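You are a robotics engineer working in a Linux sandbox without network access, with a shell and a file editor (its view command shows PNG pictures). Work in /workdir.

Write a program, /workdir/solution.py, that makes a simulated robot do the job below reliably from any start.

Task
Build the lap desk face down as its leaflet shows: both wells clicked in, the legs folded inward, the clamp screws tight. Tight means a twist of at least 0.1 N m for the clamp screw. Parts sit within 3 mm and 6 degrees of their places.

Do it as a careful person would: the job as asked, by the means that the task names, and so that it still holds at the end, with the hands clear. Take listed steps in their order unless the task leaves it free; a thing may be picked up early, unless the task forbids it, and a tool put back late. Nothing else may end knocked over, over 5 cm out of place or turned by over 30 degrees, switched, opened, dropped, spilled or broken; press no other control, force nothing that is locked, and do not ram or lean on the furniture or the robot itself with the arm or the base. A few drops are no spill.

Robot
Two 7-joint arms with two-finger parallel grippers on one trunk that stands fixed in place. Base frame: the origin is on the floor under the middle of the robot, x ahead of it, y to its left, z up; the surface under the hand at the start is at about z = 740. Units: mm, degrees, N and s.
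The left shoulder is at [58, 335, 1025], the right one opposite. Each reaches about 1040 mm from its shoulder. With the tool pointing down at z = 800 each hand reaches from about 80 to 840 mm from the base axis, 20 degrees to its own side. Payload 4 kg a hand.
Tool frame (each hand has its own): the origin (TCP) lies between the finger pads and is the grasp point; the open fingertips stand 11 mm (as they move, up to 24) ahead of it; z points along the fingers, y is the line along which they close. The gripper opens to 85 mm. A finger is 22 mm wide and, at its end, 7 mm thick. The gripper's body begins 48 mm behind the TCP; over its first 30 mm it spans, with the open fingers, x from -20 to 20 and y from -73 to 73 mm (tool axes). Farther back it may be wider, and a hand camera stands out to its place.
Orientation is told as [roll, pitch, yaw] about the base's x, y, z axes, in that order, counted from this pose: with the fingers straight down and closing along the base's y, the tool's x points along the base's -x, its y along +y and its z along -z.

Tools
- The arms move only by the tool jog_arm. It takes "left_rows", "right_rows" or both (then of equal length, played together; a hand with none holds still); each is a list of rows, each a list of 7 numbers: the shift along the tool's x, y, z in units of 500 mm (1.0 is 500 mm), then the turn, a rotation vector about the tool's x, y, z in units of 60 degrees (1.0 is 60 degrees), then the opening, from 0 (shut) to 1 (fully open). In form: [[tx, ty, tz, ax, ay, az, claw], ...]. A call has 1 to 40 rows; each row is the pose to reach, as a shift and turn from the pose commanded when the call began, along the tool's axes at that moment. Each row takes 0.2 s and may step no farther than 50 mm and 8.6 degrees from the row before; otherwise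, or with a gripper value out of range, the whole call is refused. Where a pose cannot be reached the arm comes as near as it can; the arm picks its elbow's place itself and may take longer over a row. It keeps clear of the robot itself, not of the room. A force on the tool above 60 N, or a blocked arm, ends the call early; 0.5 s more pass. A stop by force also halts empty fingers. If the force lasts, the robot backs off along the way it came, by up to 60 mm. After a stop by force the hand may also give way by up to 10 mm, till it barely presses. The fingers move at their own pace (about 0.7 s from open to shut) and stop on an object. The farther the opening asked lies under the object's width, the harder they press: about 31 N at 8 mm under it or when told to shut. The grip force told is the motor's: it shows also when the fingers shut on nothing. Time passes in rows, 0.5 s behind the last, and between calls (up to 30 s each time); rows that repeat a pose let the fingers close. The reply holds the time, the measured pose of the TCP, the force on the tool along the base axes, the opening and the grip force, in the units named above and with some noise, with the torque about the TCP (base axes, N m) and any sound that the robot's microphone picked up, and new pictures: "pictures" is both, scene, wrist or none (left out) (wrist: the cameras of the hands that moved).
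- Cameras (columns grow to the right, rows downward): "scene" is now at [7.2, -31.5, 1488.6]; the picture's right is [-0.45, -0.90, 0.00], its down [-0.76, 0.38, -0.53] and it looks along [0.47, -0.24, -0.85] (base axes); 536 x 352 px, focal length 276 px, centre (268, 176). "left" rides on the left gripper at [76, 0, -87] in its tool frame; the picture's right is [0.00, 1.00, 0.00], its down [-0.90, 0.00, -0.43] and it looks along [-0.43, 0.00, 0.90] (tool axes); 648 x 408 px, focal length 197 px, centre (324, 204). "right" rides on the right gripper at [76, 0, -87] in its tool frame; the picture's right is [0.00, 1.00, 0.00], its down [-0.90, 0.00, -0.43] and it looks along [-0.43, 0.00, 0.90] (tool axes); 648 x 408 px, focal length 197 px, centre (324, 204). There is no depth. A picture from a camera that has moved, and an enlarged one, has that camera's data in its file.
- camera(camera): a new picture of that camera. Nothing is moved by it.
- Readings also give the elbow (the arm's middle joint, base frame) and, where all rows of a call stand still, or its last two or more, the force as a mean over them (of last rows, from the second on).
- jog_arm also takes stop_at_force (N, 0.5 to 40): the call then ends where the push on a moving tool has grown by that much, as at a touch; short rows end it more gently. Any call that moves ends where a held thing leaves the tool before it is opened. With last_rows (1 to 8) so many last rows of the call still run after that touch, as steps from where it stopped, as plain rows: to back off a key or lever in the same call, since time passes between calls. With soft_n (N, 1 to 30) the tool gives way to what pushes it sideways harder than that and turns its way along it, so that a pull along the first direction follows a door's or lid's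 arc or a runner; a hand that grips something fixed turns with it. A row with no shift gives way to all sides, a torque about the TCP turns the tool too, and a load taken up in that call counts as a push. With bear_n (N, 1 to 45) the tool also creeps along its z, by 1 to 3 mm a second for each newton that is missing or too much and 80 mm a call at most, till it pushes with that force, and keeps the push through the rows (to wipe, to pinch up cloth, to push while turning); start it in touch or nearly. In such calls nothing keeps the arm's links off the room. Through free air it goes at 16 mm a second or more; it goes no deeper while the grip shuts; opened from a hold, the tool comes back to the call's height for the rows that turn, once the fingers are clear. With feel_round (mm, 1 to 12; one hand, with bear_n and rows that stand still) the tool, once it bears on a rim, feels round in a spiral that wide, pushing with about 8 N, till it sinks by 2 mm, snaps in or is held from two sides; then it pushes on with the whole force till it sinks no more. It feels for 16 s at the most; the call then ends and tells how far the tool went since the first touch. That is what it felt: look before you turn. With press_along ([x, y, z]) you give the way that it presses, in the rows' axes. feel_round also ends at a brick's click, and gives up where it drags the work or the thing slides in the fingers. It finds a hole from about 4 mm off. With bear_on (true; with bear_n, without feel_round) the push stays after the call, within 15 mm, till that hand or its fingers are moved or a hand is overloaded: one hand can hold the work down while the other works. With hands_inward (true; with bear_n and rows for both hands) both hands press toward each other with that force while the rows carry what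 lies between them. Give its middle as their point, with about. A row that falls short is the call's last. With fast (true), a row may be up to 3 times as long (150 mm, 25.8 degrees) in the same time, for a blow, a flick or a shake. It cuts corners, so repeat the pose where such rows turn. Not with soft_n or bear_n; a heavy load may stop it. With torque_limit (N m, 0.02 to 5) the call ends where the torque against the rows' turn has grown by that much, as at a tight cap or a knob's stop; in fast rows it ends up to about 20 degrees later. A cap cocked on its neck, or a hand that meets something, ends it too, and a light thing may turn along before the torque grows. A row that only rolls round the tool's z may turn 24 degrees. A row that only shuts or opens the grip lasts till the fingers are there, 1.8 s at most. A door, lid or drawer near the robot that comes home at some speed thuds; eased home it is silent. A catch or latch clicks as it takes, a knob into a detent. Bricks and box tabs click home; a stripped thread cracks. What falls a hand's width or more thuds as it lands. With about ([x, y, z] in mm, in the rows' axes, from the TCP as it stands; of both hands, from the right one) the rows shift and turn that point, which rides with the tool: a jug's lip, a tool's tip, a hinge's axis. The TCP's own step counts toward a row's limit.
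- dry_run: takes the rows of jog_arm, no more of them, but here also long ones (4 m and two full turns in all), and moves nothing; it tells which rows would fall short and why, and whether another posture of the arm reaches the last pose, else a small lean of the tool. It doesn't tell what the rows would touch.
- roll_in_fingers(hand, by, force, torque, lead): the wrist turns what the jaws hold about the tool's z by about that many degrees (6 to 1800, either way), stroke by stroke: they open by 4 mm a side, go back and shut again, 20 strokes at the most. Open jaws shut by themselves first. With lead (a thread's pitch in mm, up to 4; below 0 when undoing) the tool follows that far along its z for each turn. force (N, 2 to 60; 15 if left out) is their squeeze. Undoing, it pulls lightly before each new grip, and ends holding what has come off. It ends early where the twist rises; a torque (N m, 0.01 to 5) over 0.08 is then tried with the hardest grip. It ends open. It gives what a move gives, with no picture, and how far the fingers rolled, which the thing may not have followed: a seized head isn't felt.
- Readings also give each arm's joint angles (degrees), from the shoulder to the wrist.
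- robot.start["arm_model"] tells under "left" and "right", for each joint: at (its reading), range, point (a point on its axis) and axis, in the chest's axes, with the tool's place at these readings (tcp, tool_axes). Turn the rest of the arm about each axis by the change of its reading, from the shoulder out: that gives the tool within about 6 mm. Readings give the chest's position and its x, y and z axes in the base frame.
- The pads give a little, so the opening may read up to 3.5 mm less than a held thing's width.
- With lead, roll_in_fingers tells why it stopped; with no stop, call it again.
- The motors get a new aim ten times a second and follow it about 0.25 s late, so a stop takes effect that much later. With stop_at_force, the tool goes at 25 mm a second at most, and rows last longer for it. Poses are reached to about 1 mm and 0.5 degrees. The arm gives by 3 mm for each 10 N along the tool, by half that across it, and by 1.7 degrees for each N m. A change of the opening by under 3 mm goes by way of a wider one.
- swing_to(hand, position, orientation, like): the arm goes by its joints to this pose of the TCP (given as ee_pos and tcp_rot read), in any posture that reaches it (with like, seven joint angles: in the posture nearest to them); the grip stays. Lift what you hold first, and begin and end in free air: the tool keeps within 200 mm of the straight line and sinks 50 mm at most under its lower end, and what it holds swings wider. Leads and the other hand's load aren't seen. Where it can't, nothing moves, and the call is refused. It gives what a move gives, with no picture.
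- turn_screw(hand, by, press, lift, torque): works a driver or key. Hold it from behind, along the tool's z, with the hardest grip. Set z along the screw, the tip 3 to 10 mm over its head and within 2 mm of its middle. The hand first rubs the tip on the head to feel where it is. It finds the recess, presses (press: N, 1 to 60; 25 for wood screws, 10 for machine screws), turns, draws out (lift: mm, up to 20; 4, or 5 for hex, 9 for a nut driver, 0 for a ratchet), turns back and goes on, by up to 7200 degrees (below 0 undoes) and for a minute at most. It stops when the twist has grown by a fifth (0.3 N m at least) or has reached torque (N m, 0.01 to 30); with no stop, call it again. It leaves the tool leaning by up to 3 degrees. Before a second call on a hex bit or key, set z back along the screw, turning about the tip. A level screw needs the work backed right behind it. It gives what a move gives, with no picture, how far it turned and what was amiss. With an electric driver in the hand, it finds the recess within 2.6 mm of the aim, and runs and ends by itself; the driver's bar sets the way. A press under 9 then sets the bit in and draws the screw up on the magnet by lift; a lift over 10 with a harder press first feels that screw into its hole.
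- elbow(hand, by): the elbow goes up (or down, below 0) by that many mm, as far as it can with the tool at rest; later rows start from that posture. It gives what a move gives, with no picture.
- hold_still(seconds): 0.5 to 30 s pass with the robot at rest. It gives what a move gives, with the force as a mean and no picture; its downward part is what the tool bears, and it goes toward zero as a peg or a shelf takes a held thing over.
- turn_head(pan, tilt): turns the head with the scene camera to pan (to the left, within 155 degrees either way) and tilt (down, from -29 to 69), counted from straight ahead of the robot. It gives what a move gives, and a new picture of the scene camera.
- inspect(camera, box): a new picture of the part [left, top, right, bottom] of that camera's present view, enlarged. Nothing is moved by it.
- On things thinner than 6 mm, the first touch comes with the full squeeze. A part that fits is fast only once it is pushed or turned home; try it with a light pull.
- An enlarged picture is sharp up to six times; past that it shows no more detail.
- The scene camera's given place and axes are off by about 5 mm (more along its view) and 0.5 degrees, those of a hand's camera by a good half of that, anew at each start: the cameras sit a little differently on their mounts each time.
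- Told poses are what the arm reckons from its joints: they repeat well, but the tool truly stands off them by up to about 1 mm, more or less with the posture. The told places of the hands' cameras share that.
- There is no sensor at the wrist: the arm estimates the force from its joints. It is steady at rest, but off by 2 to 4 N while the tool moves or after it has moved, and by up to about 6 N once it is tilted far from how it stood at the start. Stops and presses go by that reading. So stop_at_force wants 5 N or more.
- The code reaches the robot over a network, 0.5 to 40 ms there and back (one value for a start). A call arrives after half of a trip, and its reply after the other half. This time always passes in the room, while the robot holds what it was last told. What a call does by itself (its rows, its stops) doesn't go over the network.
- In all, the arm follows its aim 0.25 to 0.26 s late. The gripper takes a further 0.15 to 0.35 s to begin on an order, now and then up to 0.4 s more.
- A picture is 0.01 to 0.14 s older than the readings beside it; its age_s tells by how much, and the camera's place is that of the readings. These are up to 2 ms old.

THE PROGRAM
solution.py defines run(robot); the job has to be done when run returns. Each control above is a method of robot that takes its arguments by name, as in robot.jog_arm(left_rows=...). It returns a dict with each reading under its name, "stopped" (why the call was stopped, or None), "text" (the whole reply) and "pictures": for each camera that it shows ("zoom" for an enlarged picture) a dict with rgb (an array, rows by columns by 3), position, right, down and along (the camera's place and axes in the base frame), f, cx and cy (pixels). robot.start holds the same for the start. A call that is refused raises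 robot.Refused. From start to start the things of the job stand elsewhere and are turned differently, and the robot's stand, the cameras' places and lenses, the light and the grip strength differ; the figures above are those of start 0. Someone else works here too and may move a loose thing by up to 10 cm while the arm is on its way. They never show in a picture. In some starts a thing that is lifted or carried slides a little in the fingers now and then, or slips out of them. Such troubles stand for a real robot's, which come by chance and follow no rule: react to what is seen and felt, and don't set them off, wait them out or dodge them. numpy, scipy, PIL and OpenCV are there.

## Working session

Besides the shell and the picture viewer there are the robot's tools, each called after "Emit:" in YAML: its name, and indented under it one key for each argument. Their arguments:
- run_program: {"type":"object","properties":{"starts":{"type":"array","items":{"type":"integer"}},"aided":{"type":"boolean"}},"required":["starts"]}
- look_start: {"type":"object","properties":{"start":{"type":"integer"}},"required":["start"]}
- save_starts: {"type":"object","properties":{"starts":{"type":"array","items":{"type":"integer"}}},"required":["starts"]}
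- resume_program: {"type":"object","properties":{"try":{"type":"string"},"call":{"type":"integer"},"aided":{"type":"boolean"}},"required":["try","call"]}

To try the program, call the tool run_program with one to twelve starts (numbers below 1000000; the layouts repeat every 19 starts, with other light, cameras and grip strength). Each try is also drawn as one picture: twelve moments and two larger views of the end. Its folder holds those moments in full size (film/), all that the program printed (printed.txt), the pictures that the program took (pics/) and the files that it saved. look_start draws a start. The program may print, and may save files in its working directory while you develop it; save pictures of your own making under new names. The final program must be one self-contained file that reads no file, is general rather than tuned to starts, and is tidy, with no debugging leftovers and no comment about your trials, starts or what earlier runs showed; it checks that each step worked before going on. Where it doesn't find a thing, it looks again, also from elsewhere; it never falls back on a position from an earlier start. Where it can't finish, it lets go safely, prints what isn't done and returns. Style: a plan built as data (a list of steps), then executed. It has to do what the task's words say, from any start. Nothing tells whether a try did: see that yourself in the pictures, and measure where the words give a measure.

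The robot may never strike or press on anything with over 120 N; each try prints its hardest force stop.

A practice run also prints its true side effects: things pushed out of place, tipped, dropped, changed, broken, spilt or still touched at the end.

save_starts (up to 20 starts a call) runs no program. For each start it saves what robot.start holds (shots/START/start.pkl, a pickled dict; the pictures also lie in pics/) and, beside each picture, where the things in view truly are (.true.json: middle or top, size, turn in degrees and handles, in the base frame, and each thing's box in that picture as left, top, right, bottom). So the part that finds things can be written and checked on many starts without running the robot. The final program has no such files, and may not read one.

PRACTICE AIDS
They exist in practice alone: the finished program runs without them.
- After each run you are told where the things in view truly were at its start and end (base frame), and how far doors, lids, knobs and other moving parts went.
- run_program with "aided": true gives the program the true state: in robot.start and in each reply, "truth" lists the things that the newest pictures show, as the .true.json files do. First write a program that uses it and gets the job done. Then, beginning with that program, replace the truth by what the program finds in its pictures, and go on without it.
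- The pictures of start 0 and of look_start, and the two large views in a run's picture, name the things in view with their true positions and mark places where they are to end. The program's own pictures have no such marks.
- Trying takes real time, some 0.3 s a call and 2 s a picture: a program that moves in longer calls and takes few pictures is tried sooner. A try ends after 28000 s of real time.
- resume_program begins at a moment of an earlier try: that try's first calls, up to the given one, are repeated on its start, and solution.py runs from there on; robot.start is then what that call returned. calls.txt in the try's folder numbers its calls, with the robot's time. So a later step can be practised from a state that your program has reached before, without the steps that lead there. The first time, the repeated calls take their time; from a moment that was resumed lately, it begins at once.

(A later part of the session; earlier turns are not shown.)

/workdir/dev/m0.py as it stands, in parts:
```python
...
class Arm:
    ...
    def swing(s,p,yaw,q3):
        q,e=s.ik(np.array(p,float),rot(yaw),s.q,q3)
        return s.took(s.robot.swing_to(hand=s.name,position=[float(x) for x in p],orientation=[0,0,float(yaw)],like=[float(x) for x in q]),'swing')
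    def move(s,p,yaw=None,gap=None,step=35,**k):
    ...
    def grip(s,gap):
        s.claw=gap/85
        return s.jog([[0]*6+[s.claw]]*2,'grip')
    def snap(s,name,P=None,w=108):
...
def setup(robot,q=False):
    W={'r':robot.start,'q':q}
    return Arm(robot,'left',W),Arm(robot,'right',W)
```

```bash
cd /workdir && ls && cat solution.py && ls dev runs
```

```text
dev
mont.py
pics
runs
shots
solution.py
start0
t.py
v
def run(robot):
    r=robot.jog_arm(left_rows=[[0]*7]*3,right_rows=[[0]*7]*3)
    r=robot.hold_still(seconds=20)
    print(r['left_finger_force'],r['right_finger_force'])
dev:
e.py
fit.py
m0.py
par.pkl

runs:
002_start0
003_start0
004_start0
005_start0
006_start0
007_start0
008_start0
009_start0
010_start0
011_start0
012_start0
```

```bash
cd /workdir && cat dev/m0.py && cat dev/fit.py && cat mont.py
```

```text
import numpy as np, cv2, pickle, time
from scipy.spatial.transform import Rotation as Rot
DOWN=np.diag([-1.,1.,-1.])
def rot(yaw,roll=0,pitch=0): return Rot.from_euler('xyz',[roll,pitch,yaw],degrees=True).as_matrix()@DOWN
def wrap(a,p=360): return (a+p/2)%p-p/2
class Arm:
    def __init__(s,robot,name,W):
        s.robot,s.name,s.W=robot,name,W
        m=robot.start['arm_model'][name]
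        s.at=np.array(m['at']);s.range=np.array(m['range']);s.point=np.array(m['point']);s.axis=np.array(m['axis'])
        s.axis/=np.linalg.norm(s.axis,axis=1)[:,None]
        s.tcp=np.array(m['tcp']);s.R0=np.array(m['tool_axes']).T
        s.chest=np.array(robot.start['chest position'])
        s.claw=min(1,s.gap/85)
    def fk(s,q):
        R=np.eye(3);t=s.chest.copy();P=[];A=[]
        Rs=Rot.from_rotvec(s.axis*np.radians(q-s.at)[:,None]).as_matrix()
        for i in range(7):
            P.append(R@s.point[i]+t);A.append(R@s.axis[i])
            t=t+R@(s.point[i]-Rs[i]@s.point[i]);R=R@Rs[i]
        return R@s.tcp+t,R@s.R0,np.array(P),np.array(A)
    def ik(s,p,R,q,q3):
        q=np.array(q,float);q[2]=q3;free=[0,1,3,4,5,6]
        for _ in range(60):
            t,Q,P,A=s.fk(q)
            e=np.r_[(p-t)/300,Rot.from_matrix(R@Q.T).as_rotvec()]
            if np.abs(e).max()<1e-4: break
            J=np.r_[np.cross(A,t-P).T/300,A.T][:,free]
            d=np.linalg.solve(J.T@J+1e-4*np.eye(6),J.T@e)
            q[free]+=np.degrees(d*min(1,.3/np.abs(d).max()))
        return wrap(q),np.abs(e).max()
    def g(s,k): return s.W['r'][s.name+'_'+k]
    pos=property(lambda s:np.array(s.g('ee_pos')))
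    R=property(lambda s:Rot.from_euler('xyz',s.g('tcp_rot'),degrees=True).as_matrix()@DOWN)
    yaw=property(lambda s:s.g('tcp_rot')[2])
    q=property(lambda s:np.array(s.g('joint angles')))
    gap=property(lambda s:s.g('finger_gap'))
    def took(s,r,tag=''):
        s.W['r']=r
        known=('t:','left_','right_','chest','head pan','right joints allow','left joints allow')
        extra=[l for l in r['text'].split('\n') if not l.startswith(known)]
        print(f"{r['t']:.1f} {s.name[0]} {tag} p{s.g('ee_pos')} r{s.g('tcp_rot')} F{s.g('wrist_force')} T{s.g('torque')} g{s.gap}/{s.g('finger_force')}",(f"q{s.g('joint angles')} e{s.g('elbow')}" if s.W.get('q') else ''),*[e[:200] for e in extra if not e.startswith('stops so')])
        return r
    def jog(s,rows,tag='jog',**k):
        return s.took(s.robot.jog_arm(**{s.name+'_rows':[[float(x) for x in r] for r in rows]},**k),tag)
    def swing(s,p,yaw,q3):
        q,e=s.ik(np.array(p,float),rot(yaw),s.q,q3)
        return s.took(s.robot.swing_to(hand=s.name,position=[float(x) for x in p],orientation=[0,0,float(yaw)],like=[float(x) for x in q]),'swing')
    def move(s,p,yaw=None,gap=None,step=35,**k):
        p=np.array(p,float)
        if gap is not None: s.claw=gap/85
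        if yaw is None: yaw=s.yaw
        sh=s.point[1]+s.chest
        az=lambda v:np.degrees(np.arctan2(v[1]-sh[1],v[0]-sh[0]))
        sg=np.sign(s.fk(s.q)[3][6][2])
        turn=wrap(yaw-s.yaw)
        q7=s.q[6]+sg*(turn-(az(p)-az(s.pos)))
        turn+=sg*(wrap(q7)-q7)
        p0,R0,y0=s.pos,s.R,s.yaw
        n=int(max(np.ceil(np.linalg.norm(p-p0)/step),np.ceil(abs(turn)/7.5),1))
        poses=[(p0+(p-p0)*i/n,rot(y0+turn*i/n)) for i in list(range(1,n+1))+[n,n]]
        while poses:
            part,poses=poses[:40],poses[40:]
            r=s.jog([np.r_[R0.T@(a-p0)/500,Rot.from_matrix(R0.T@B).as_rotvec(degrees=True)/60,s.claw] for a,B in part],'move',**k)
            if r['stopped']: break
            p0,R0=part[-1]
        return r
    def grip(s,gap):
        s.claw=gap/85
        return s.jog([[0]*6+[s.claw]]*2,'grip')
    def snap(s,name,P=None,w=108):
        if P is None:
            c=s.robot.camera(camera=s.name);pic=c['pictures'][s.name]
        else:
            d=s.R.T@(np.array(P)-s.pos)-[76.5,0,-87]
            z=d@[-.43,0,.903];u=324+197.4*d[1]/z;v=204+197.4*(d@[-.903,0,-.43])/z
            h=w*408/648
            l=int(np.clip(u-w/2,0,648-w));t=int(np.clip(v-h/2,0,408-h))
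            c=s.robot.inspect(camera=s.name,box=[l,t,l+w,t+int(h)]);pic=c['pictures']['zoom']
        pickle.dump(dict(pic,tcp=s.pos,R=s.R,gap=s.gap,truth=c.get('truth')),open(name+'.pkl','wb'))
        cv2.imwrite(name+'.png',pic['rgb'][...,::-1])
        return c
def setup(robot,q=False):
    W={'r':robot.start,'q':q}
    return Arm(robot,'left',W),Arm(robot,'right',W)
import numpy as np, cv2, pickle
from scipy.spatial.transform import Rotation as Rot
from scipy.optimize import least_squares
from scipy.ndimage import gaussian_filter1d
class V:
    def __init__(s,f):
        d=pickle.load(open(f,'rb'));s.d=d;s.rgb=d['rgb'];s.p=np.array(d['position']);s.A=np.array([d['right'],d['down'],d['along']]).T
        s.f=d['f'];s.c=np.array([d['cx'],d['cy']])-.5;s.img=s.rgb.astype('f4')
    def px(s,P,k=np.zeros(7)):
        A=s.A@Rot.from_rotvec(k[3:6],degrees=True).as_matrix()
        q=(P-s.p-s.A@k[:3])@A
        return s.c+s.f*(1+k[6]/100)*q[...,:2]/np.maximum(q[...,2:],1)
    def free(s,uv):
        w=(uv-s.c)/s.f*197.4+[323.5,203.5]
        h,W=s.rgb.shape[:2]
        return (uv[:,0]>3)&(uv[:,0]<W-4)&(uv[:,1]>3)&(uv[:,1]<h-4)&((w[:,1]<228)|((np.abs(w[:,0]-327)<62)&(w[:,1]<330)))
def rr(a,b,r,z,c=(0,0),n=6):
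    t=np.linspace(0,np.pi/2,n)
    P=np.concatenate([np.c_[sx*(a-r)+r*np.cos(t+i*np.pi/2),sy*(b-r)+r*np.sin(t+i*np.pi/2)] for i,(sx,sy) in enumerate([(1,1),(-1,1),(-1,-1),(1,-1)])])
    return np.c_[P+c,np.full(len(P),z)]
def place(P,x,y,z,yaw): return P@Rot.from_euler('z',yaw,degrees=True).as_matrix().T+[x,y,z]
def hits(v,groups,k,reach,step=5):
    """groups: list of list of vertex arrays. returns i,j,t,uv,n"""
    out=[];base=0
    for g in groups:
        H=[]
        for S in g:
            uv=v.px(S,k);idx=cv2.convexHull(uv.astype('f4'),returnPoints=False)[:,0];H.append((uv,idx,base));base+=len(S)
        for m,(uv,idx,b) in enumerate(H):
            for i,j in zip(idx,np.roll(idx,-1)):
                L=np.linalg.norm(uv[j]-uv[i])
                if L<1: continue
                n=min(200,max(1,int(L/step)));t=(np.arange(n)+.5)/n
                q=v.px(g[m][i]+(g[m][j]-g[m][i])*t[:,None],k);d=(uv[j]-uv[i])/L
                ok=v.free(q)
                for m2,(uv2,idx2,_) in enumerate(H):
                    if m2!=m: ok&=np.array([cv2.pointPolygonTest(uv2[idx2].astype('f4'),tuple(map(float,a+np.array([d[1],-d[0]])*1.5)),False)<0 for a in q])
                out+=[(b+i,b+j,tt,*a,d[1],-d[0]) for tt,a in zip(t[ok],q[ok])]
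    o=np.array(out);q=o[:,3:5];n=o[:,5:7]
    s=np.arange(-reach-3,reach+3.01,.5)
    prof=0
    for w in(-1,0,1):
        G=(q[:,None]+n[:,None]*s[None,:,None]+w*(n[:,::-1]*[1,-1])[:,None]).astype('f4')
        prof=prof+cv2.remap(v.img,G[...,0],G[...,1],cv2.INTER_LINEAR,borderMode=cv2.BORDER_REPLICATE)/3
    g=np.linalg.norm(gaussian_filter1d(prof,1.5,axis=1,order=1),axis=2)*2
    m=g[:,6:-6].argmax(1)+6;r=np.arange(len(m));a,b,c=g[r,m-1],g[r,m],g[r,m+1]
    ok=(b>=a)&(b>=c)&(b>1.5)
    off=s[m]+.25*(a-c)/(a-2*b+c-1e-9)
    return o[ok,0].astype(int),o[ok,1].astype(int),o[ok,2:3],(q+n*off[:,None])[ok],n[ok]
def fit(views,model,par,free,reaches,prior={},per_view=0):
    par=dict(par);names=list(free)
    K=lambda p:np.array([p.get('k%d'%i,0) for i in range(7)])
    dv=np.zeros((len(views),3))
    for reach in reaches:
        Hs=[hits(v,[[S+d for S in g] for g in model(par)],K(par),max(2,reach*v.f/200)) for v,d in zip(views,dv)]
        def res(x,split=False):
            p=dict(par,**dict(zip(names,x)));X=np.concatenate([S for g in model(p) for S in g])
            D=x[len(names):].reshape(-1,3) if per_view else dv
            r=[((v.px(X[i]+(X[j]-X[i])*t+d,K(p))-q)*n).sum(1) for v,d,(i,j,t,q,n) in zip(views,D,Hs)]
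            if split: return r
            return np.concatenate(r+[[(p[k]-m)/s for k,(m,s) in prior.items()]]+([np.tile(D.ravel()/per_view/10,100)] if per_view else []))
        x=least_squares(res,np.r_[[par[k] for k in names],dv.ravel() if per_view else []],loss='cauchy',f_scale=max(.4,reach/3),max_nfev=15).x
        par.update(zip(names,x))
        if per_view: dv=x[len(names):].reshape(-1,3)
    print({k:round(float(par[k]),2) for k in names});print([(len(r),round(float(np.median(np.abs(r))),2),round(float(np.median(r)),2)) for r in res(x,True)]);
    if per_view: print(dv.round(2).tolist())
    ims=[]
    for v,d in zip(views,dv):
        im=v.rgb.copy()
        for g in model(par):
            for S in g: cv2.polylines(im,[np.clip(cv2.convexHull(v.px(S+d,K(par)).astype('f4'))*16,-1e6,1e6).astype('i4')],True,(255,0,0),1,cv2.LINE_AA,4)
        ims.append(im)
    return par,ims
import sys
from PIL import Image
def mont(files,out,cols=3,scale=1.0):
    ims=[Image.open(f).convert('RGB') if isinstance(f,str) else Image.fromarray(f) for f in files]
    ims=[i.resize((int(i.width*scale),int(i.height*scale)),Image.LANCZOS) for i in ims]
    w=max(i.width for i in ims);h=max(i.height for i in ims)
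    W=Image.new('RGB',(w*cols,h*((len(ims)+cols-1)//cols)))
    for k,i in enumerate(ims): W.paste(i,(k%cols*w,k//cols*h))
    W.save(out)
if __name__=='__main__':
    mont(sys.argv[4:],sys.argv[1],int(sys.argv[2]),float(sys.argv[3]))
```

Emit:
run_program:
  starts: [1,2,3,4,5,6]
  aided: true

```text
start 1: the program ran to its end; ended at 23 s after 2 calls; force stops 0; side effects: none; picture: runs/013_start1/film.png
truly, at the start (base frame, mm): desk board middle [332.0, -60.0, 755.0], turned -92.0 degrees; folding leg middle [312.0, -347.0, 745.0], turned -81.0 degrees; folding leg middle [568.0, -359.0, 745.0], turned -79.0 degrees; leg clamp middle [477.0, 76.0, 744.0], turned -98.0 degrees; leg clamp middle [366.0, 140.0, 744.0], turned 1.0 degrees; leg clamp middle [498.0, -9.0, 744.0], turned 27.0 degrees; leg clamp middle [521.0, -77.0, 744.0], turned -170.0 degrees; clamp screw middle [569.0, 197.0, 751.0], turned 87.0 degrees; clamp screw middle [612.0, -99.0, 751.0], turned -65.0 degrees; clamp screw middle [503.0, 204.0, 751.0], turned 24.0 degrees; clamp screw middle [638.0, -248.0, 751.0], turned -19.0 degrees; pen well middle [527.0, -168.0, 753.0], turned -102.0 degrees; crayon well middle [621.0, -178.0, 752.0], turned -4.0 degrees; bangle middle [525.0, 300.0, 747.0], turned 130.0 degrees; screw holder middle [570.0, 50.0, 746.0], turned -90.0 degrees; assembly screwdriver middle [647.0, 50.0, 755.0], turned -92.0 degrees
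truly, at the end (base frame, mm): desk board middle [332.0, -60.0, 755.0], turned -92.0 degrees; folding leg middle [312.0, -347.0, 745.0], turned -81.0 degrees; folding leg middle [568.0, -359.0, 745.0], turned -79.0 degrees; leg clamp middle [477.0, 76.0, 744.0], turned -98.0 degrees; leg clamp middle [366.0, 140.0, 744.0], turned 1.0 degrees; leg clamp middle [498.0, -9.0, 744.0], turned 27.0 degrees; leg clamp middle [521.0, -77.0, 744.0], turned -170.0 degrees; clamp screw middle [569.0, 197.0, 751.0], turned 87.0 degrees; clamp screw middle [612.0, -99.0, 751.0], turned -65.0 degrees; clamp screw middle [503.0, 204.0, 751.0], turned 24.0 degrees; clamp screw middle [638.0, -248.0, 751.0], turned -19.0 degrees; pen well middle [527.0, -168.0, 753.0], turned -102.0 degrees; crayon well middle [621.0, -178.0, 752.0], turned -4.0 degrees; bangle middle [525.0, 300.0, 747.0], turned 130.0 degrees; screw holder middle [570.0, 50.0, 746.0], turned -90.0 degrees; bangle middle [620.0, 300.0, 747.0], turned -173.0 degrees
18.0 14.1

start 2: the program ran to its end; ended at 23 s after 2 calls; force stops 0; side effects: none; picture: runs/013_start2/film.png
truly, at the start (base frame, mm): desk board middle [395.0, -67.0, 755.0], turned -86.0 degrees; folding leg middle [371.0, -367.0, 745.0], turned -17.0 degrees; folding leg middle [646.0, -328.0, 745.0], turned -102.0 degrees; leg clamp middle [509.0, 207.0, 744.0], turned 163.0 degrees; leg clamp middle [556.0, -63.0, 744.0], turned -3.0 degrees; leg clamp middle [452.0, 193.0, 744.0], turned -83.0 degrees; leg clamp middle [633.0, -148.0, 744.0], turned -98.0 degrees; clamp screw middle [487.0, 139.0, 751.0], turned -144.0 degrees; clamp screw middle [586.0, -134.0, 751.0], turned -74.0 degrees; clamp screw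 middle [540.0, -133.0, 751.0], turned 105.0 degrees; clamp screw middle [574.0, 155.0, 751.0], turned -174.0 degrees; pen well middle [571.0, -200.0, 753.0], turned -89.0 degrees; crayon well middle [712.0, -138.0, 752.0], turned 79.0 degrees; bangle middle [575.0, 300.0, 747.0], turned 130.0 degrees; screw holder middle [620.0, 50.0, 746.0], turned -90.0 degrees; bangle middle [670.0, 300.0, 747.0], turned -173.0 degrees
truly, at the end (base frame, mm): desk board middle [395.0, -67.0, 755.0], turned -86.0 degrees; folding leg middle [371.0, -367.0, 745.0], turned -17.0 degrees; folding leg middle [646.0, -328.0, 745.0], turned -102.0 degrees; leg clamp middle [509.0, 207.0, 744.0], turned 163.0 degrees; leg clamp middle [556.0, -63.0, 744.0], turned -3.0 degrees; leg clamp middle [452.0, 193.0, 744.0], turned -83.0 degrees; leg clamp middle [633.0, -148.0, 744.0], turned -98.0 degrees; clamp screw middle [487.0, 139.0, 751.0], turned -144.0 degrees; clamp screw middle [586.0, -134.0, 751.0], turned -74.0 degrees; clamp screw middle [540.0, -133.0, 751.0], turned 105.0 degrees; clamp screw middle [574.0, 155.0, 751.0], turned -174.0 degrees; pen well middle [571.0, -200.0, 753.0], turned -89.0 degrees; crayon well middle [712.0, -138.0, 752.0], turned 79.0 degrees; bangle middle [575.0, 300.0, 747.0], turned 130.0 degrees; screw holder middle [620.0, 50.0, 746.0], turned -90.0 degrees; bangle middle [670.0, 300.0, 747.0], turned -173.0 degrees
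19.2 20.2

start 3: the program ran to its end; ended at 23 s after 2 calls; force stops 0; side effects: none; picture: runs/013_start3/film.png
truly, at the start (base frame, mm): desk board middle [388.0, -45.0, 755.0], turned -95.0 degrees; folding leg middle [378.0, -321.0, 745.0], turned -88.0 degrees; folding leg middle [600.0, -388.0, 745.0], turned -136.0 degrees; leg clamp middle [552.0, 67.0, 744.0], turned -37.0 degrees; leg clamp middle [704.0, -116.0, 744.0], turned -155.0 degrees; leg clamp middle [691.0, -240.0, 744.0], turned 106.0 degrees; leg clamp middle [479.0, 226.0, 744.0], turned 164.0 degrees; clamp screw middle [659.0, -59.0, 751.0], turned -45.0 degrees; clamp screw middle [535.0, 128.0, 751.0], turned 50.0 degrees; clamp screw middle [617.0, -161.0, 751.0], turned -71.0 degrees; clamp screw middle [553.0, 202.0, 751.0], turned 69.0 degrees; pen well middle [564.0, -205.0, 753.0], turned 84.0 degrees; crayon well middle [603.0, -111.0, 752.0], turned -101.0 degrees; bangle middle [575.0, 300.0, 747.0], turned 130.0 degrees; bangle middle [570.0, 395.0, 747.0], turned -150.0 degrees; bangle middle [670.0, 300.0, 747.0], turned -173.0 degrees
truly, at the end (base frame, mm): desk board middle [388.0, -45.0, 755.0], turned -95.0 degrees; folding leg middle [378.0, -321.0, 745.0], turned -88.0 degrees; folding leg middle [600.0, -388.0, 745.0], turned -136.0 degrees; leg clamp middle [552.0, 67.0, 744.0], turned -37.0 degrees; leg clamp middle [704.0, -116.0, 744.0], turned -155.0 degrees; leg clamp middle [691.0, -240.0, 744.0], turned 106.0 degrees; leg clamp middle [479.0, 226.0, 744.0], turned 164.0 degrees; clamp screw middle [659.0, -59.0, 751.0], turned -45.0 degrees; clamp screw middle [535.0, 128.0, 751.0], turned 50.0 degrees; clamp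 screw middle [617.0, -161.0, 751.0], turned -71.0 degrees; clamp screw middle [553.0, 202.0, 751.0], turned 69.0 degrees; pen well middle [564.0, -205.0, 753.0], turned 84.0 degrees; crayon well middle [603.0, -111.0, 752.0], turned -101.0 degrees; bangle middle [575.0, 300.0, 747.0], turned 130.0 degrees; bangle middle [570.0, 395.0, 747.0], turned -150.0 degrees; bangle middle [670.0, 300.0, 747.0], turned -173.0 degrees
18.0 17.3

start 4: the program ran to its end; ended at 23 s after 2 calls; force stops 0; side effects: none; picture: runs/013_start4/film.png
truly, at the start (base frame, mm): desk board middle [444.0, -87.0, 755.0], turned -94.0 degrees; folding leg middle [444.0, -391.0, 745.0], turned -12.0 degrees; folding leg middle [685.0, -284.0, 745.0], turned -7.0 degrees; leg clamp middle [460.0, 171.0, 744.0], turned 47.0 degrees; leg clamp middle [606.0, 38.0, 744.0], turned 160.0 degrees; leg clamp middle [679.0, 208.0, 744.0], turned 174.0 degrees; leg clamp middle [615.0, -21.0, 744.0], turned 6.0 degrees; clamp screw middle [544.0, 152.0, 751.0], turned 139.0 degrees; clamp screw middle [643.0, 145.0, 751.0], turned 99.0 degrees; clamp screw middle [679.0, -66.0, 751.0], turned 154.0 degrees; clamp screw middle [569.0, 212.0, 751.0], turned 39.0 degrees; pen well middle [730.0, -138.0, 753.0], turned -8.0 degrees; crayon well middle [633.0, -128.0, 752.0], turned 57.0 degrees; bangle middle [625.0, 300.0, 747.0], turned 130.0 degrees; screw holder middle [670.0, 50.0, 746.0], turned -90.0 degrees; bangle middle [620.0, 395.0, 747.0], turned -150.0 degrees
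truly, at the end (base frame, mm): desk board middle [444.0, -87.0, 755.0], turned -94.0 degrees; folding leg middle [444.0, -391.0, 745.0], turned -12.0 degrees; folding leg middle [685.0, -284.0, 745.0], turned -7.0 degrees; leg clamp middle [460.0, 171.0, 744.0], turned 47.0 degrees; leg clamp middle [606.0, 38.0, 744.0], turned 160.0 degrees; leg clamp middle [679.0, 208.0, 744.0], turned 174.0 degrees; leg clamp middle [615.0, -21.0, 744.0], turned 6.0 degrees; clamp screw middle [544.0, 152.0, 751.0], turned 139.0 degrees; clamp screw middle [643.0, 145.0, 751.0], turned 99.0 degrees; clamp screw middle [679.0, -66.0, 751.0], turned 154.0 degrees; clamp screw middle [569.0, 212.0, 751.0], turned 39.0 degrees; pen well middle [730.0, -138.0, 753.0], turned -8.0 degrees; crayon well middle [633.0, -128.0, 752.0], turned 57.0 degrees; bangle middle [625.0, 300.0, 747.0], turned 130.0 degrees; screw holder middle [670.0, 50.0, 746.0], turned -90.0 degrees; bangle middle [620.0, 395.0, 747.0], turned -150.0 degrees
19.2 19.8

start 5: the program ran to its end; ended at 23 s after 2 calls; force stops 0; side effects: none; picture: runs/013_start5/film.png
truly, at the start (base frame, mm): desk board middle [356.0, -44.0, 755.0], turned -90.0 degrees; folding leg middle [323.0, -337.0, 745.0], turned -105.0 degrees; folding leg middle [605.0, -357.0, 745.0], turned -80.0 degrees; leg clamp middle [410.0, 186.0, 744.0], turned -119.0 degrees; leg clamp middle [517.0, -13.0, 744.0], turned -178.0 degrees; leg clamp middle [679.0, 167.0, 744.0], turned 172.0 degrees; leg clamp middle [498.0, 52.0, 744.0], turned -106.0 degrees; clamp screw middle [614.0, -143.0, 751.0], turned -45.0 degrees; clamp screw middle [494.0, -145.0, 751.0], turned -49.0 degrees; clamp screw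 middle [520.0, 143.0, 751.0], turned 162.0 degrees; clamp screw middle [593.0, -58.0, 751.0], turned -30.0 degrees; pen well middle [548.0, -192.0, 753.0], turned 96.0 degrees; crayon well middle [665.0, -196.0, 752.0], turned 12.0 degrees; bangle middle [525.0, 300.0, 747.0], turned 130.0 degrees; bangle middle [520.0, 395.0, 747.0], turned -150.0 degrees; bangle middle [620.0, 300.0, 747.0], turned -173.0 degrees
truly, at the end (base frame, mm): desk board middle [356.0, -44.0, 755.0], turned -90.0 degrees; folding leg middle [323.0, -337.0, 745.0], turned -105.0 degrees; folding leg middle [605.0, -357.0, 745.0], turned -80.0 degrees; leg clamp middle [410.0, 186.0, 744.0], turned -119.0 degrees; leg clamp middle [517.0, -13.0, 744.0], turned -178.0 degrees; leg clamp middle [679.0, 167.0, 744.0], turned 172.0 degrees; leg clamp middle [498.0, 52.0, 744.0], turned -106.0 degrees; clamp screw middle [614.0, -143.0, 751.0], turned -45.0 degrees; clamp screw middle [494.0, -145.0, 751.0], turned -49.0 degrees; clamp screw middle [520.0, 143.0, 751.0], turned 162.0 degrees; clamp screw middle [593.0, -58.0, 751.0], turned -30.0 degrees; pen well middle [548.0, -192.0, 753.0], turned 96.0 degrees; crayon well middle [665.0, -196.0, 752.0], turned 12.0 degrees; bangle middle [525.0, 300.0, 747.0], turned 130.0 degrees; bangle middle [520.0, 395.0, 747.0], turned -150.0 degrees; bangle middle [620.0, 300.0, 747.0], turned -173.0 degrees
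19.1 19.7

start 6: the program ran to its end; ended at 23 s after 2 calls; force stops 0; side effects: none; picture: runs/013_start6/film.png
truly, at the start (base frame, mm): desk board middle [385.0, -98.0, 755.0], turned -94.0 degrees; folding leg middle [357.0, -420.0, 745.0], turned 2.0 degrees; folding leg middle [644.0, -388.0, 745.0], turned 100.0 degrees; leg clamp middle [759.0, 62.0, 744.0], turned -5.0 degrees; leg clamp middle [560.0, 40.0, 744.0], turned 29.0 degrees; leg clamp middle [638.0, 126.0, 744.0], turned -36.0 degrees; leg clamp middle [549.0, -115.0, 744.0], turned -109.0 degrees; clamp screw middle [463.0, 107.0, 751.0], turned 155.0 degrees; clamp screw middle [377.0, -296.0, 751.0], turned 0.0 degrees; clamp screw middle [644.0, -146.0, 751.0], turned -88.0 degrees; clamp screw middle [636.0, -102.0, 751.0], turned -124.0 degrees; pen well middle [570.0, -207.0, 753.0], turned 100.0 degrees; crayon well middle [477.0, -447.0, 752.0], turned 165.0 degrees; bangle middle [575.0, 250.0, 747.0], turned 130.0 degrees; screw holder middle [620.0, 0.0, 746.0], turned -90.0 degrees; bangle middle [670.0, 250.0, 747.0], turned -173.0 degrees
truly, at the end (base frame, mm): desk board middle [385.0, -98.0, 755.0], turned -94.0 degrees; folding leg middle [357.0, -420.0, 745.0], turned 2.0 degrees; folding leg middle [644.0, -388.0, 745.0], turned 100.0 degrees; leg clamp middle [759.0, 62.0, 744.0], turned -5.0 degrees; leg clamp middle [560.0, 40.0, 744.0], turned 29.0 degrees; leg clamp middle [638.0, 126.0, 744.0], turned -36.0 degrees; leg clamp middle [549.0, -115.0, 744.0], turned -109.0 degrees; clamp screw middle [463.0, 107.0, 751.0], turned 155.0 degrees; clamp screw middle [377.0, -296.0, 751.0], turned 0.0 degrees; clamp screw middle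 [644.0, -146.0, 751.0], turned -88.0 degrees; clamp screw middle [636.0, -102.0, 751.0], turned -124.0 degrees; pen well middle [570.0, -207.0, 753.0], turned 100.0 degrees; crayon well middle [477.0, -447.0, 752.0], turned 165.0 degrees; bangle middle [575.0, 250.0, 747.0], turned 130.0 degrees; screw holder middle [620.0, 0.0, 746.0], turned -90.0 degrees; bangle middle [670.0, 250.0, 747.0], turned -173.0 degrees
25.4 24.5
```

```bash
cd /workdir
python3 - <<'E'
import json,glob
for n in range(19):
    seen={}
    for f in glob.glob(f'shots/{n}/pics/*.true.json'):
        d=json.load(open(f))
        for t in (d if isinstance(d,list) else d.get('things',d)):
            if 'driver' in t['name'] or 'leaflet' in t['name'] or 'holder' in t['name']: seen[t['name']+str(t.get('middle'))]=t
    print(n,[ (k,v.get('turn',v.get('turned'))) for k,v in seen.items()])
print(seen)
E
ls runs/004_start0 runs/005_start0 runs/006_start0 runs/008_start0; cat dev/e.py
```

```text
0 []
1 [('screw holderNone', None), ('assembly screwdriverNone', None)]
2 [('screw holderNone', None)]
3 []
4 [('screw holderNone', None)]
5 []
6 [('screw holderNone', None)]
7 [('lap desk leafletNone', None)]
8 [('screw holderNone', None)]
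9 []
10 [('screw holderNone', None)]
11 [('screw holderNone', None), ('assembly screwdriverNone', None)]
12 [('lap desk leafletNone', None), ('screw holderNone', None)]
13 [('screw holderNone', None)]
14 [('screw holderNone', None)]
15 [('screw holderNone', None), ('assembly screwdriverNone', None)]
16 [('screw holderNone', None)]
17 [('screw holderNone', None), ('assembly screwdriverNone', None)]
18 [('screw holderNone', None)]
{'screw holderNone': {'name': 'screw holder', 'centre': [620.0, 0.0, 746.0], 'size': [120.0, 32.0, 13.0], 'yaw': -90.0, 'tilt': 0, 'foot_top_z': [740.0, 753.0], 'box': [255, 218, 307, 233]}}
runs/004_start0:
b0.pkl
b0.png
b1.pkl
b1.png
b2.pkl
b2.png
b3.pkl
b3.png
c0.pkl
c0.png
c1.pkl
c1.png
c2.pkl
c2.png
c3.pkl
c3.png
calls.txt
film
film.png
k0.pkl
k0.png
k1.pkl
k1.png
k2.pkl
k2.png
k3.pkl
k3.png
l0.pkl
l0.png
l1.pkl
l1.png
l2.pkl
l2.png
pics
printed.txt
s0.pkl
s0.png
s1.pkl
s1.png
s2.pkl
s2.png
solution.py
w0.pkl
w0.png
w1.pkl
w1.png

runs/005_start0:
calls.txt
cl0.pkl
cl0.png
cl1.pkl
cl1.png
cl2.pkl
cl2.png
cray0.pkl
cray0.png
cray1.pkl
cray1.png
cray2.pkl
cray2.png
f0.pkl
f0.png
f11.pkl
f11.png
f24.pkl
f24.png
f40.pkl
f40.png
f50.pkl
f50.png
f85.pkl
f85.png
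film
film.png
leg0.pkl
leg0.png
leg1.pkl
leg1.png
pen0.pkl
pen0.png
pen1.pkl
pen1.png
pen2.pkl
pen2.png
pics
printed.txt
sc0.pkl
sc0.png
sc1.pkl
sc1.png
sc2.pkl
sc2.png
solution.py
t0.pkl
t0.png
t1.pkl
t1.png
t2.pkl
t2.png
t4.pkl
t4.png
t5.pkl
t5.png

runs/006_start0:
calls.txt
cl0.pkl
cl0.png
cl1.pkl
cl1.png
cl2.pkl
cl2.png
cl3.pkl
cl3.png
cl4.pkl
cl4.png
cr0.pkl
cr0.png
cr1.pkl
cr1.png
cr2.pkl
cr2.png
cr3.pkl
cr3.png
cr4.pkl
cr4.png
film
film.png
leg0.pkl
leg0.png
leg1.pkl
leg1.png
leg2.pkl
leg2.png
leg3.pkl
leg3.png
leg4.pkl
leg4.png
pen0.pkl
pen0.png
pen1.pkl
pen1.png
pen2.pkl
pen2.png
pen3.pkl
pen3.png
pen4.pkl
pen4.png
pics
printed.txt
sc0.pkl
sc0.png
sc1.pkl
sc1.png
sc2.pkl
sc2.png
sc3.pkl
sc3.png
sc4.pkl
sc4.png
solution.py

runs/008_start0:
a.pkl
a.png
b0.pkl
b0.png
b1.pkl
b1.png
b2.pkl
b2.png
b3.pkl
b3.png
c00.pkl
c00.png
c01.pkl
c01.png
c02.pkl
c02.png
c03.pkl
c03.png
c04.pkl
c04.png
c05.pkl
c05.png
c10.pkl
c10.png
c11.pkl
c11.png
c12.pkl
c12.png
c13.pkl
c13.png
c14.pkl
c14.png
c15.pkl
c15.png
calls.txt
film
film.png
pics
printed.txt
solution.py
tip=lambda g:np.interp(g,[0,11,24,40,50,85],[24,24.2,23.6,22.2,20.4,10.7])
BY=-93.66
def B(x,y): return np.array([335.5,-109.1])+Rot.from_euler('z',BY,degrees=True).as_matrix()[:2,:2]@[x,y]
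def run(robot):
    L,R=setup(robot,False)

    def tr(n):
        c=R.snap(n,R.pos-[0,0,25]);print('   TRUTH',[(t['centre'],t['yaw']) for t in c['truth'] if 'screw' in t['name'] and t['centre'][2]>755 or 'board' in t['name']])
    def tq(n=10):
        T=np.array([robot.hold_still(seconds=.5)['right_torque'] for i in range(n)]);print('   TQ',T.mean(0).round(3),T.std(0).round(3))
    def turn(a,step=24,**k):
        n=int(np.ceil(abs(a)/step));R.jog([[0,0,0,0,0,a*i/n/60,R.claw] for i in list(range(1,n+1))+[n]],'turn %d'%a,**k)
    R.W['q']=1




    R.W['q']=0
    R.move([394.8,39.6,796.5]);turn(-115)
    print(robot.dry_run(left_rows=[[0,0,0,0,0,0,0]])['text'])
    for z in (796.5,795.6):
        R.grip(19);R.move([394.8,39.6,z]);R.grip(0)
        R.jog([[0]*7]*6,'bear',bear_n=8)
        for b in (20,30,40): R.jog([[0]*7]*6,'bear',bear_n=b)
        R.grip(19);R.move([394.8,39.6,800]);R.move([394.8,39.6,797.5]);R.grip(0)
        for b in (14,18,22,26,30,35,40): R.jog([[0]*7]*6,'bear%d'%b,bear_n=b)
        break
    for z in (796.6,795.7):
      for lim in(.12,.14,.16,.18,.2,.23):
        R.grip(19);R.move([394.8,39.6,799],-60);R.move([394.8,39.6,z]);R.grip(0)
        for i in range(4): turn(16,4,torque_limit=lim)
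      tr('y')
    R.grip(19);R.move([394.8,39.6,799],-60)
    for lim in(.03,.05,.07,.1):
        for i in range(4): turn(16,4,torque_limit=lim)
```

View /workdir/runs/012_start0/film.png

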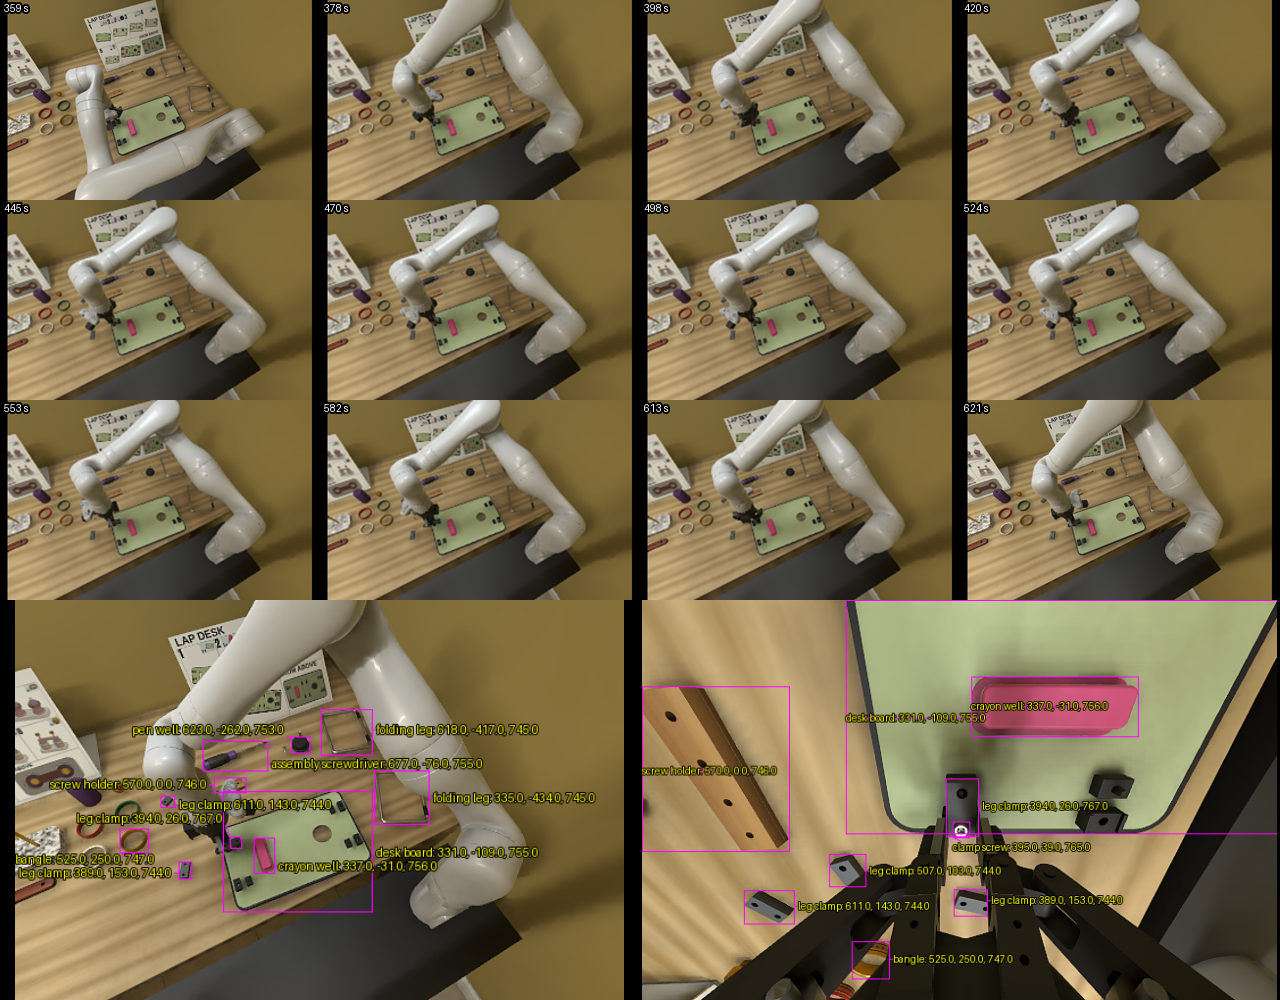

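```bash
cd /workdir && tail -3 runs/008_start0/printed.txt | cut -c1-300; sed -n 245,252p runs/008_start0/calls.txt | cut -c1-200; cat > dev/e.py <<'E'
def run(robot):
    L,R=setup(robot,True)
    R.grip(30);R.move(R.pos+[0,0,120],gap=85)
    R.swing([560,-120,930],180,0)
    R.move([660,-76,880],180);c=R.snap('d0');print([t for t in c['truth'] if 'driver' in t['name'] or 'leaflet' in t['name']])
    R.snap('d1',[677,-76,755],240);R.snap('d2',[677,-20,755]);R.snap('d3',[677,-150,750])
    R.move([560,-76,830],180);R.snap('d4')
    R.move([640,-20,880],-90);R.snap('d5');R.snap('d6',[677,-20,755],150)
    r=robot.turn_head(pan=-3,tilt=45)
    R.move([450,-200,950],-90)
    c=robot.inspect(camera='scene',box=[208,140,328,220])
    pickle.dump(c['pictures']['zoom'],open('d7.pkl','wb'));cv2.imwrite('d7.png',c['pictures']['zoom']['rgb'][...,::-1])
E
cat dev/m0.py dev/e.py > solution.py
```

```text
352.5 r grip p[394.8, 39.5, 795.8] r[0.2, 0.0, -4.6] F[0.1, 1.0, -0.5] T[0.05, 0.08, 0.06] g19.2/0.0 q[88.0, 84.6, 100.5, 96.4, -83.5, 99.8, -175.1] e[88.1, 88.8, 1057.9]
   TQ [0.082 0.073 0.022] [0.015 0.026 0.009]
362.5 r turn -240 p[394.5, 39.6, 795.7] r[0.0, 0.0, -124.8] F[-0.3, 0.8, 0.1] T[0.02, 0.01, 0.03] g19.2/0.0 q[20.6, 52.9, -47.4, 93.4, 45.9, 54.9, -29.3] e[374.1, -220.1, 1282.0]
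245 355.5 s hold_still
246 356.5 s hold_still
247 357.5 s hold_still
248 358.6 s hold_still
249 362.5 s jog_arm
```

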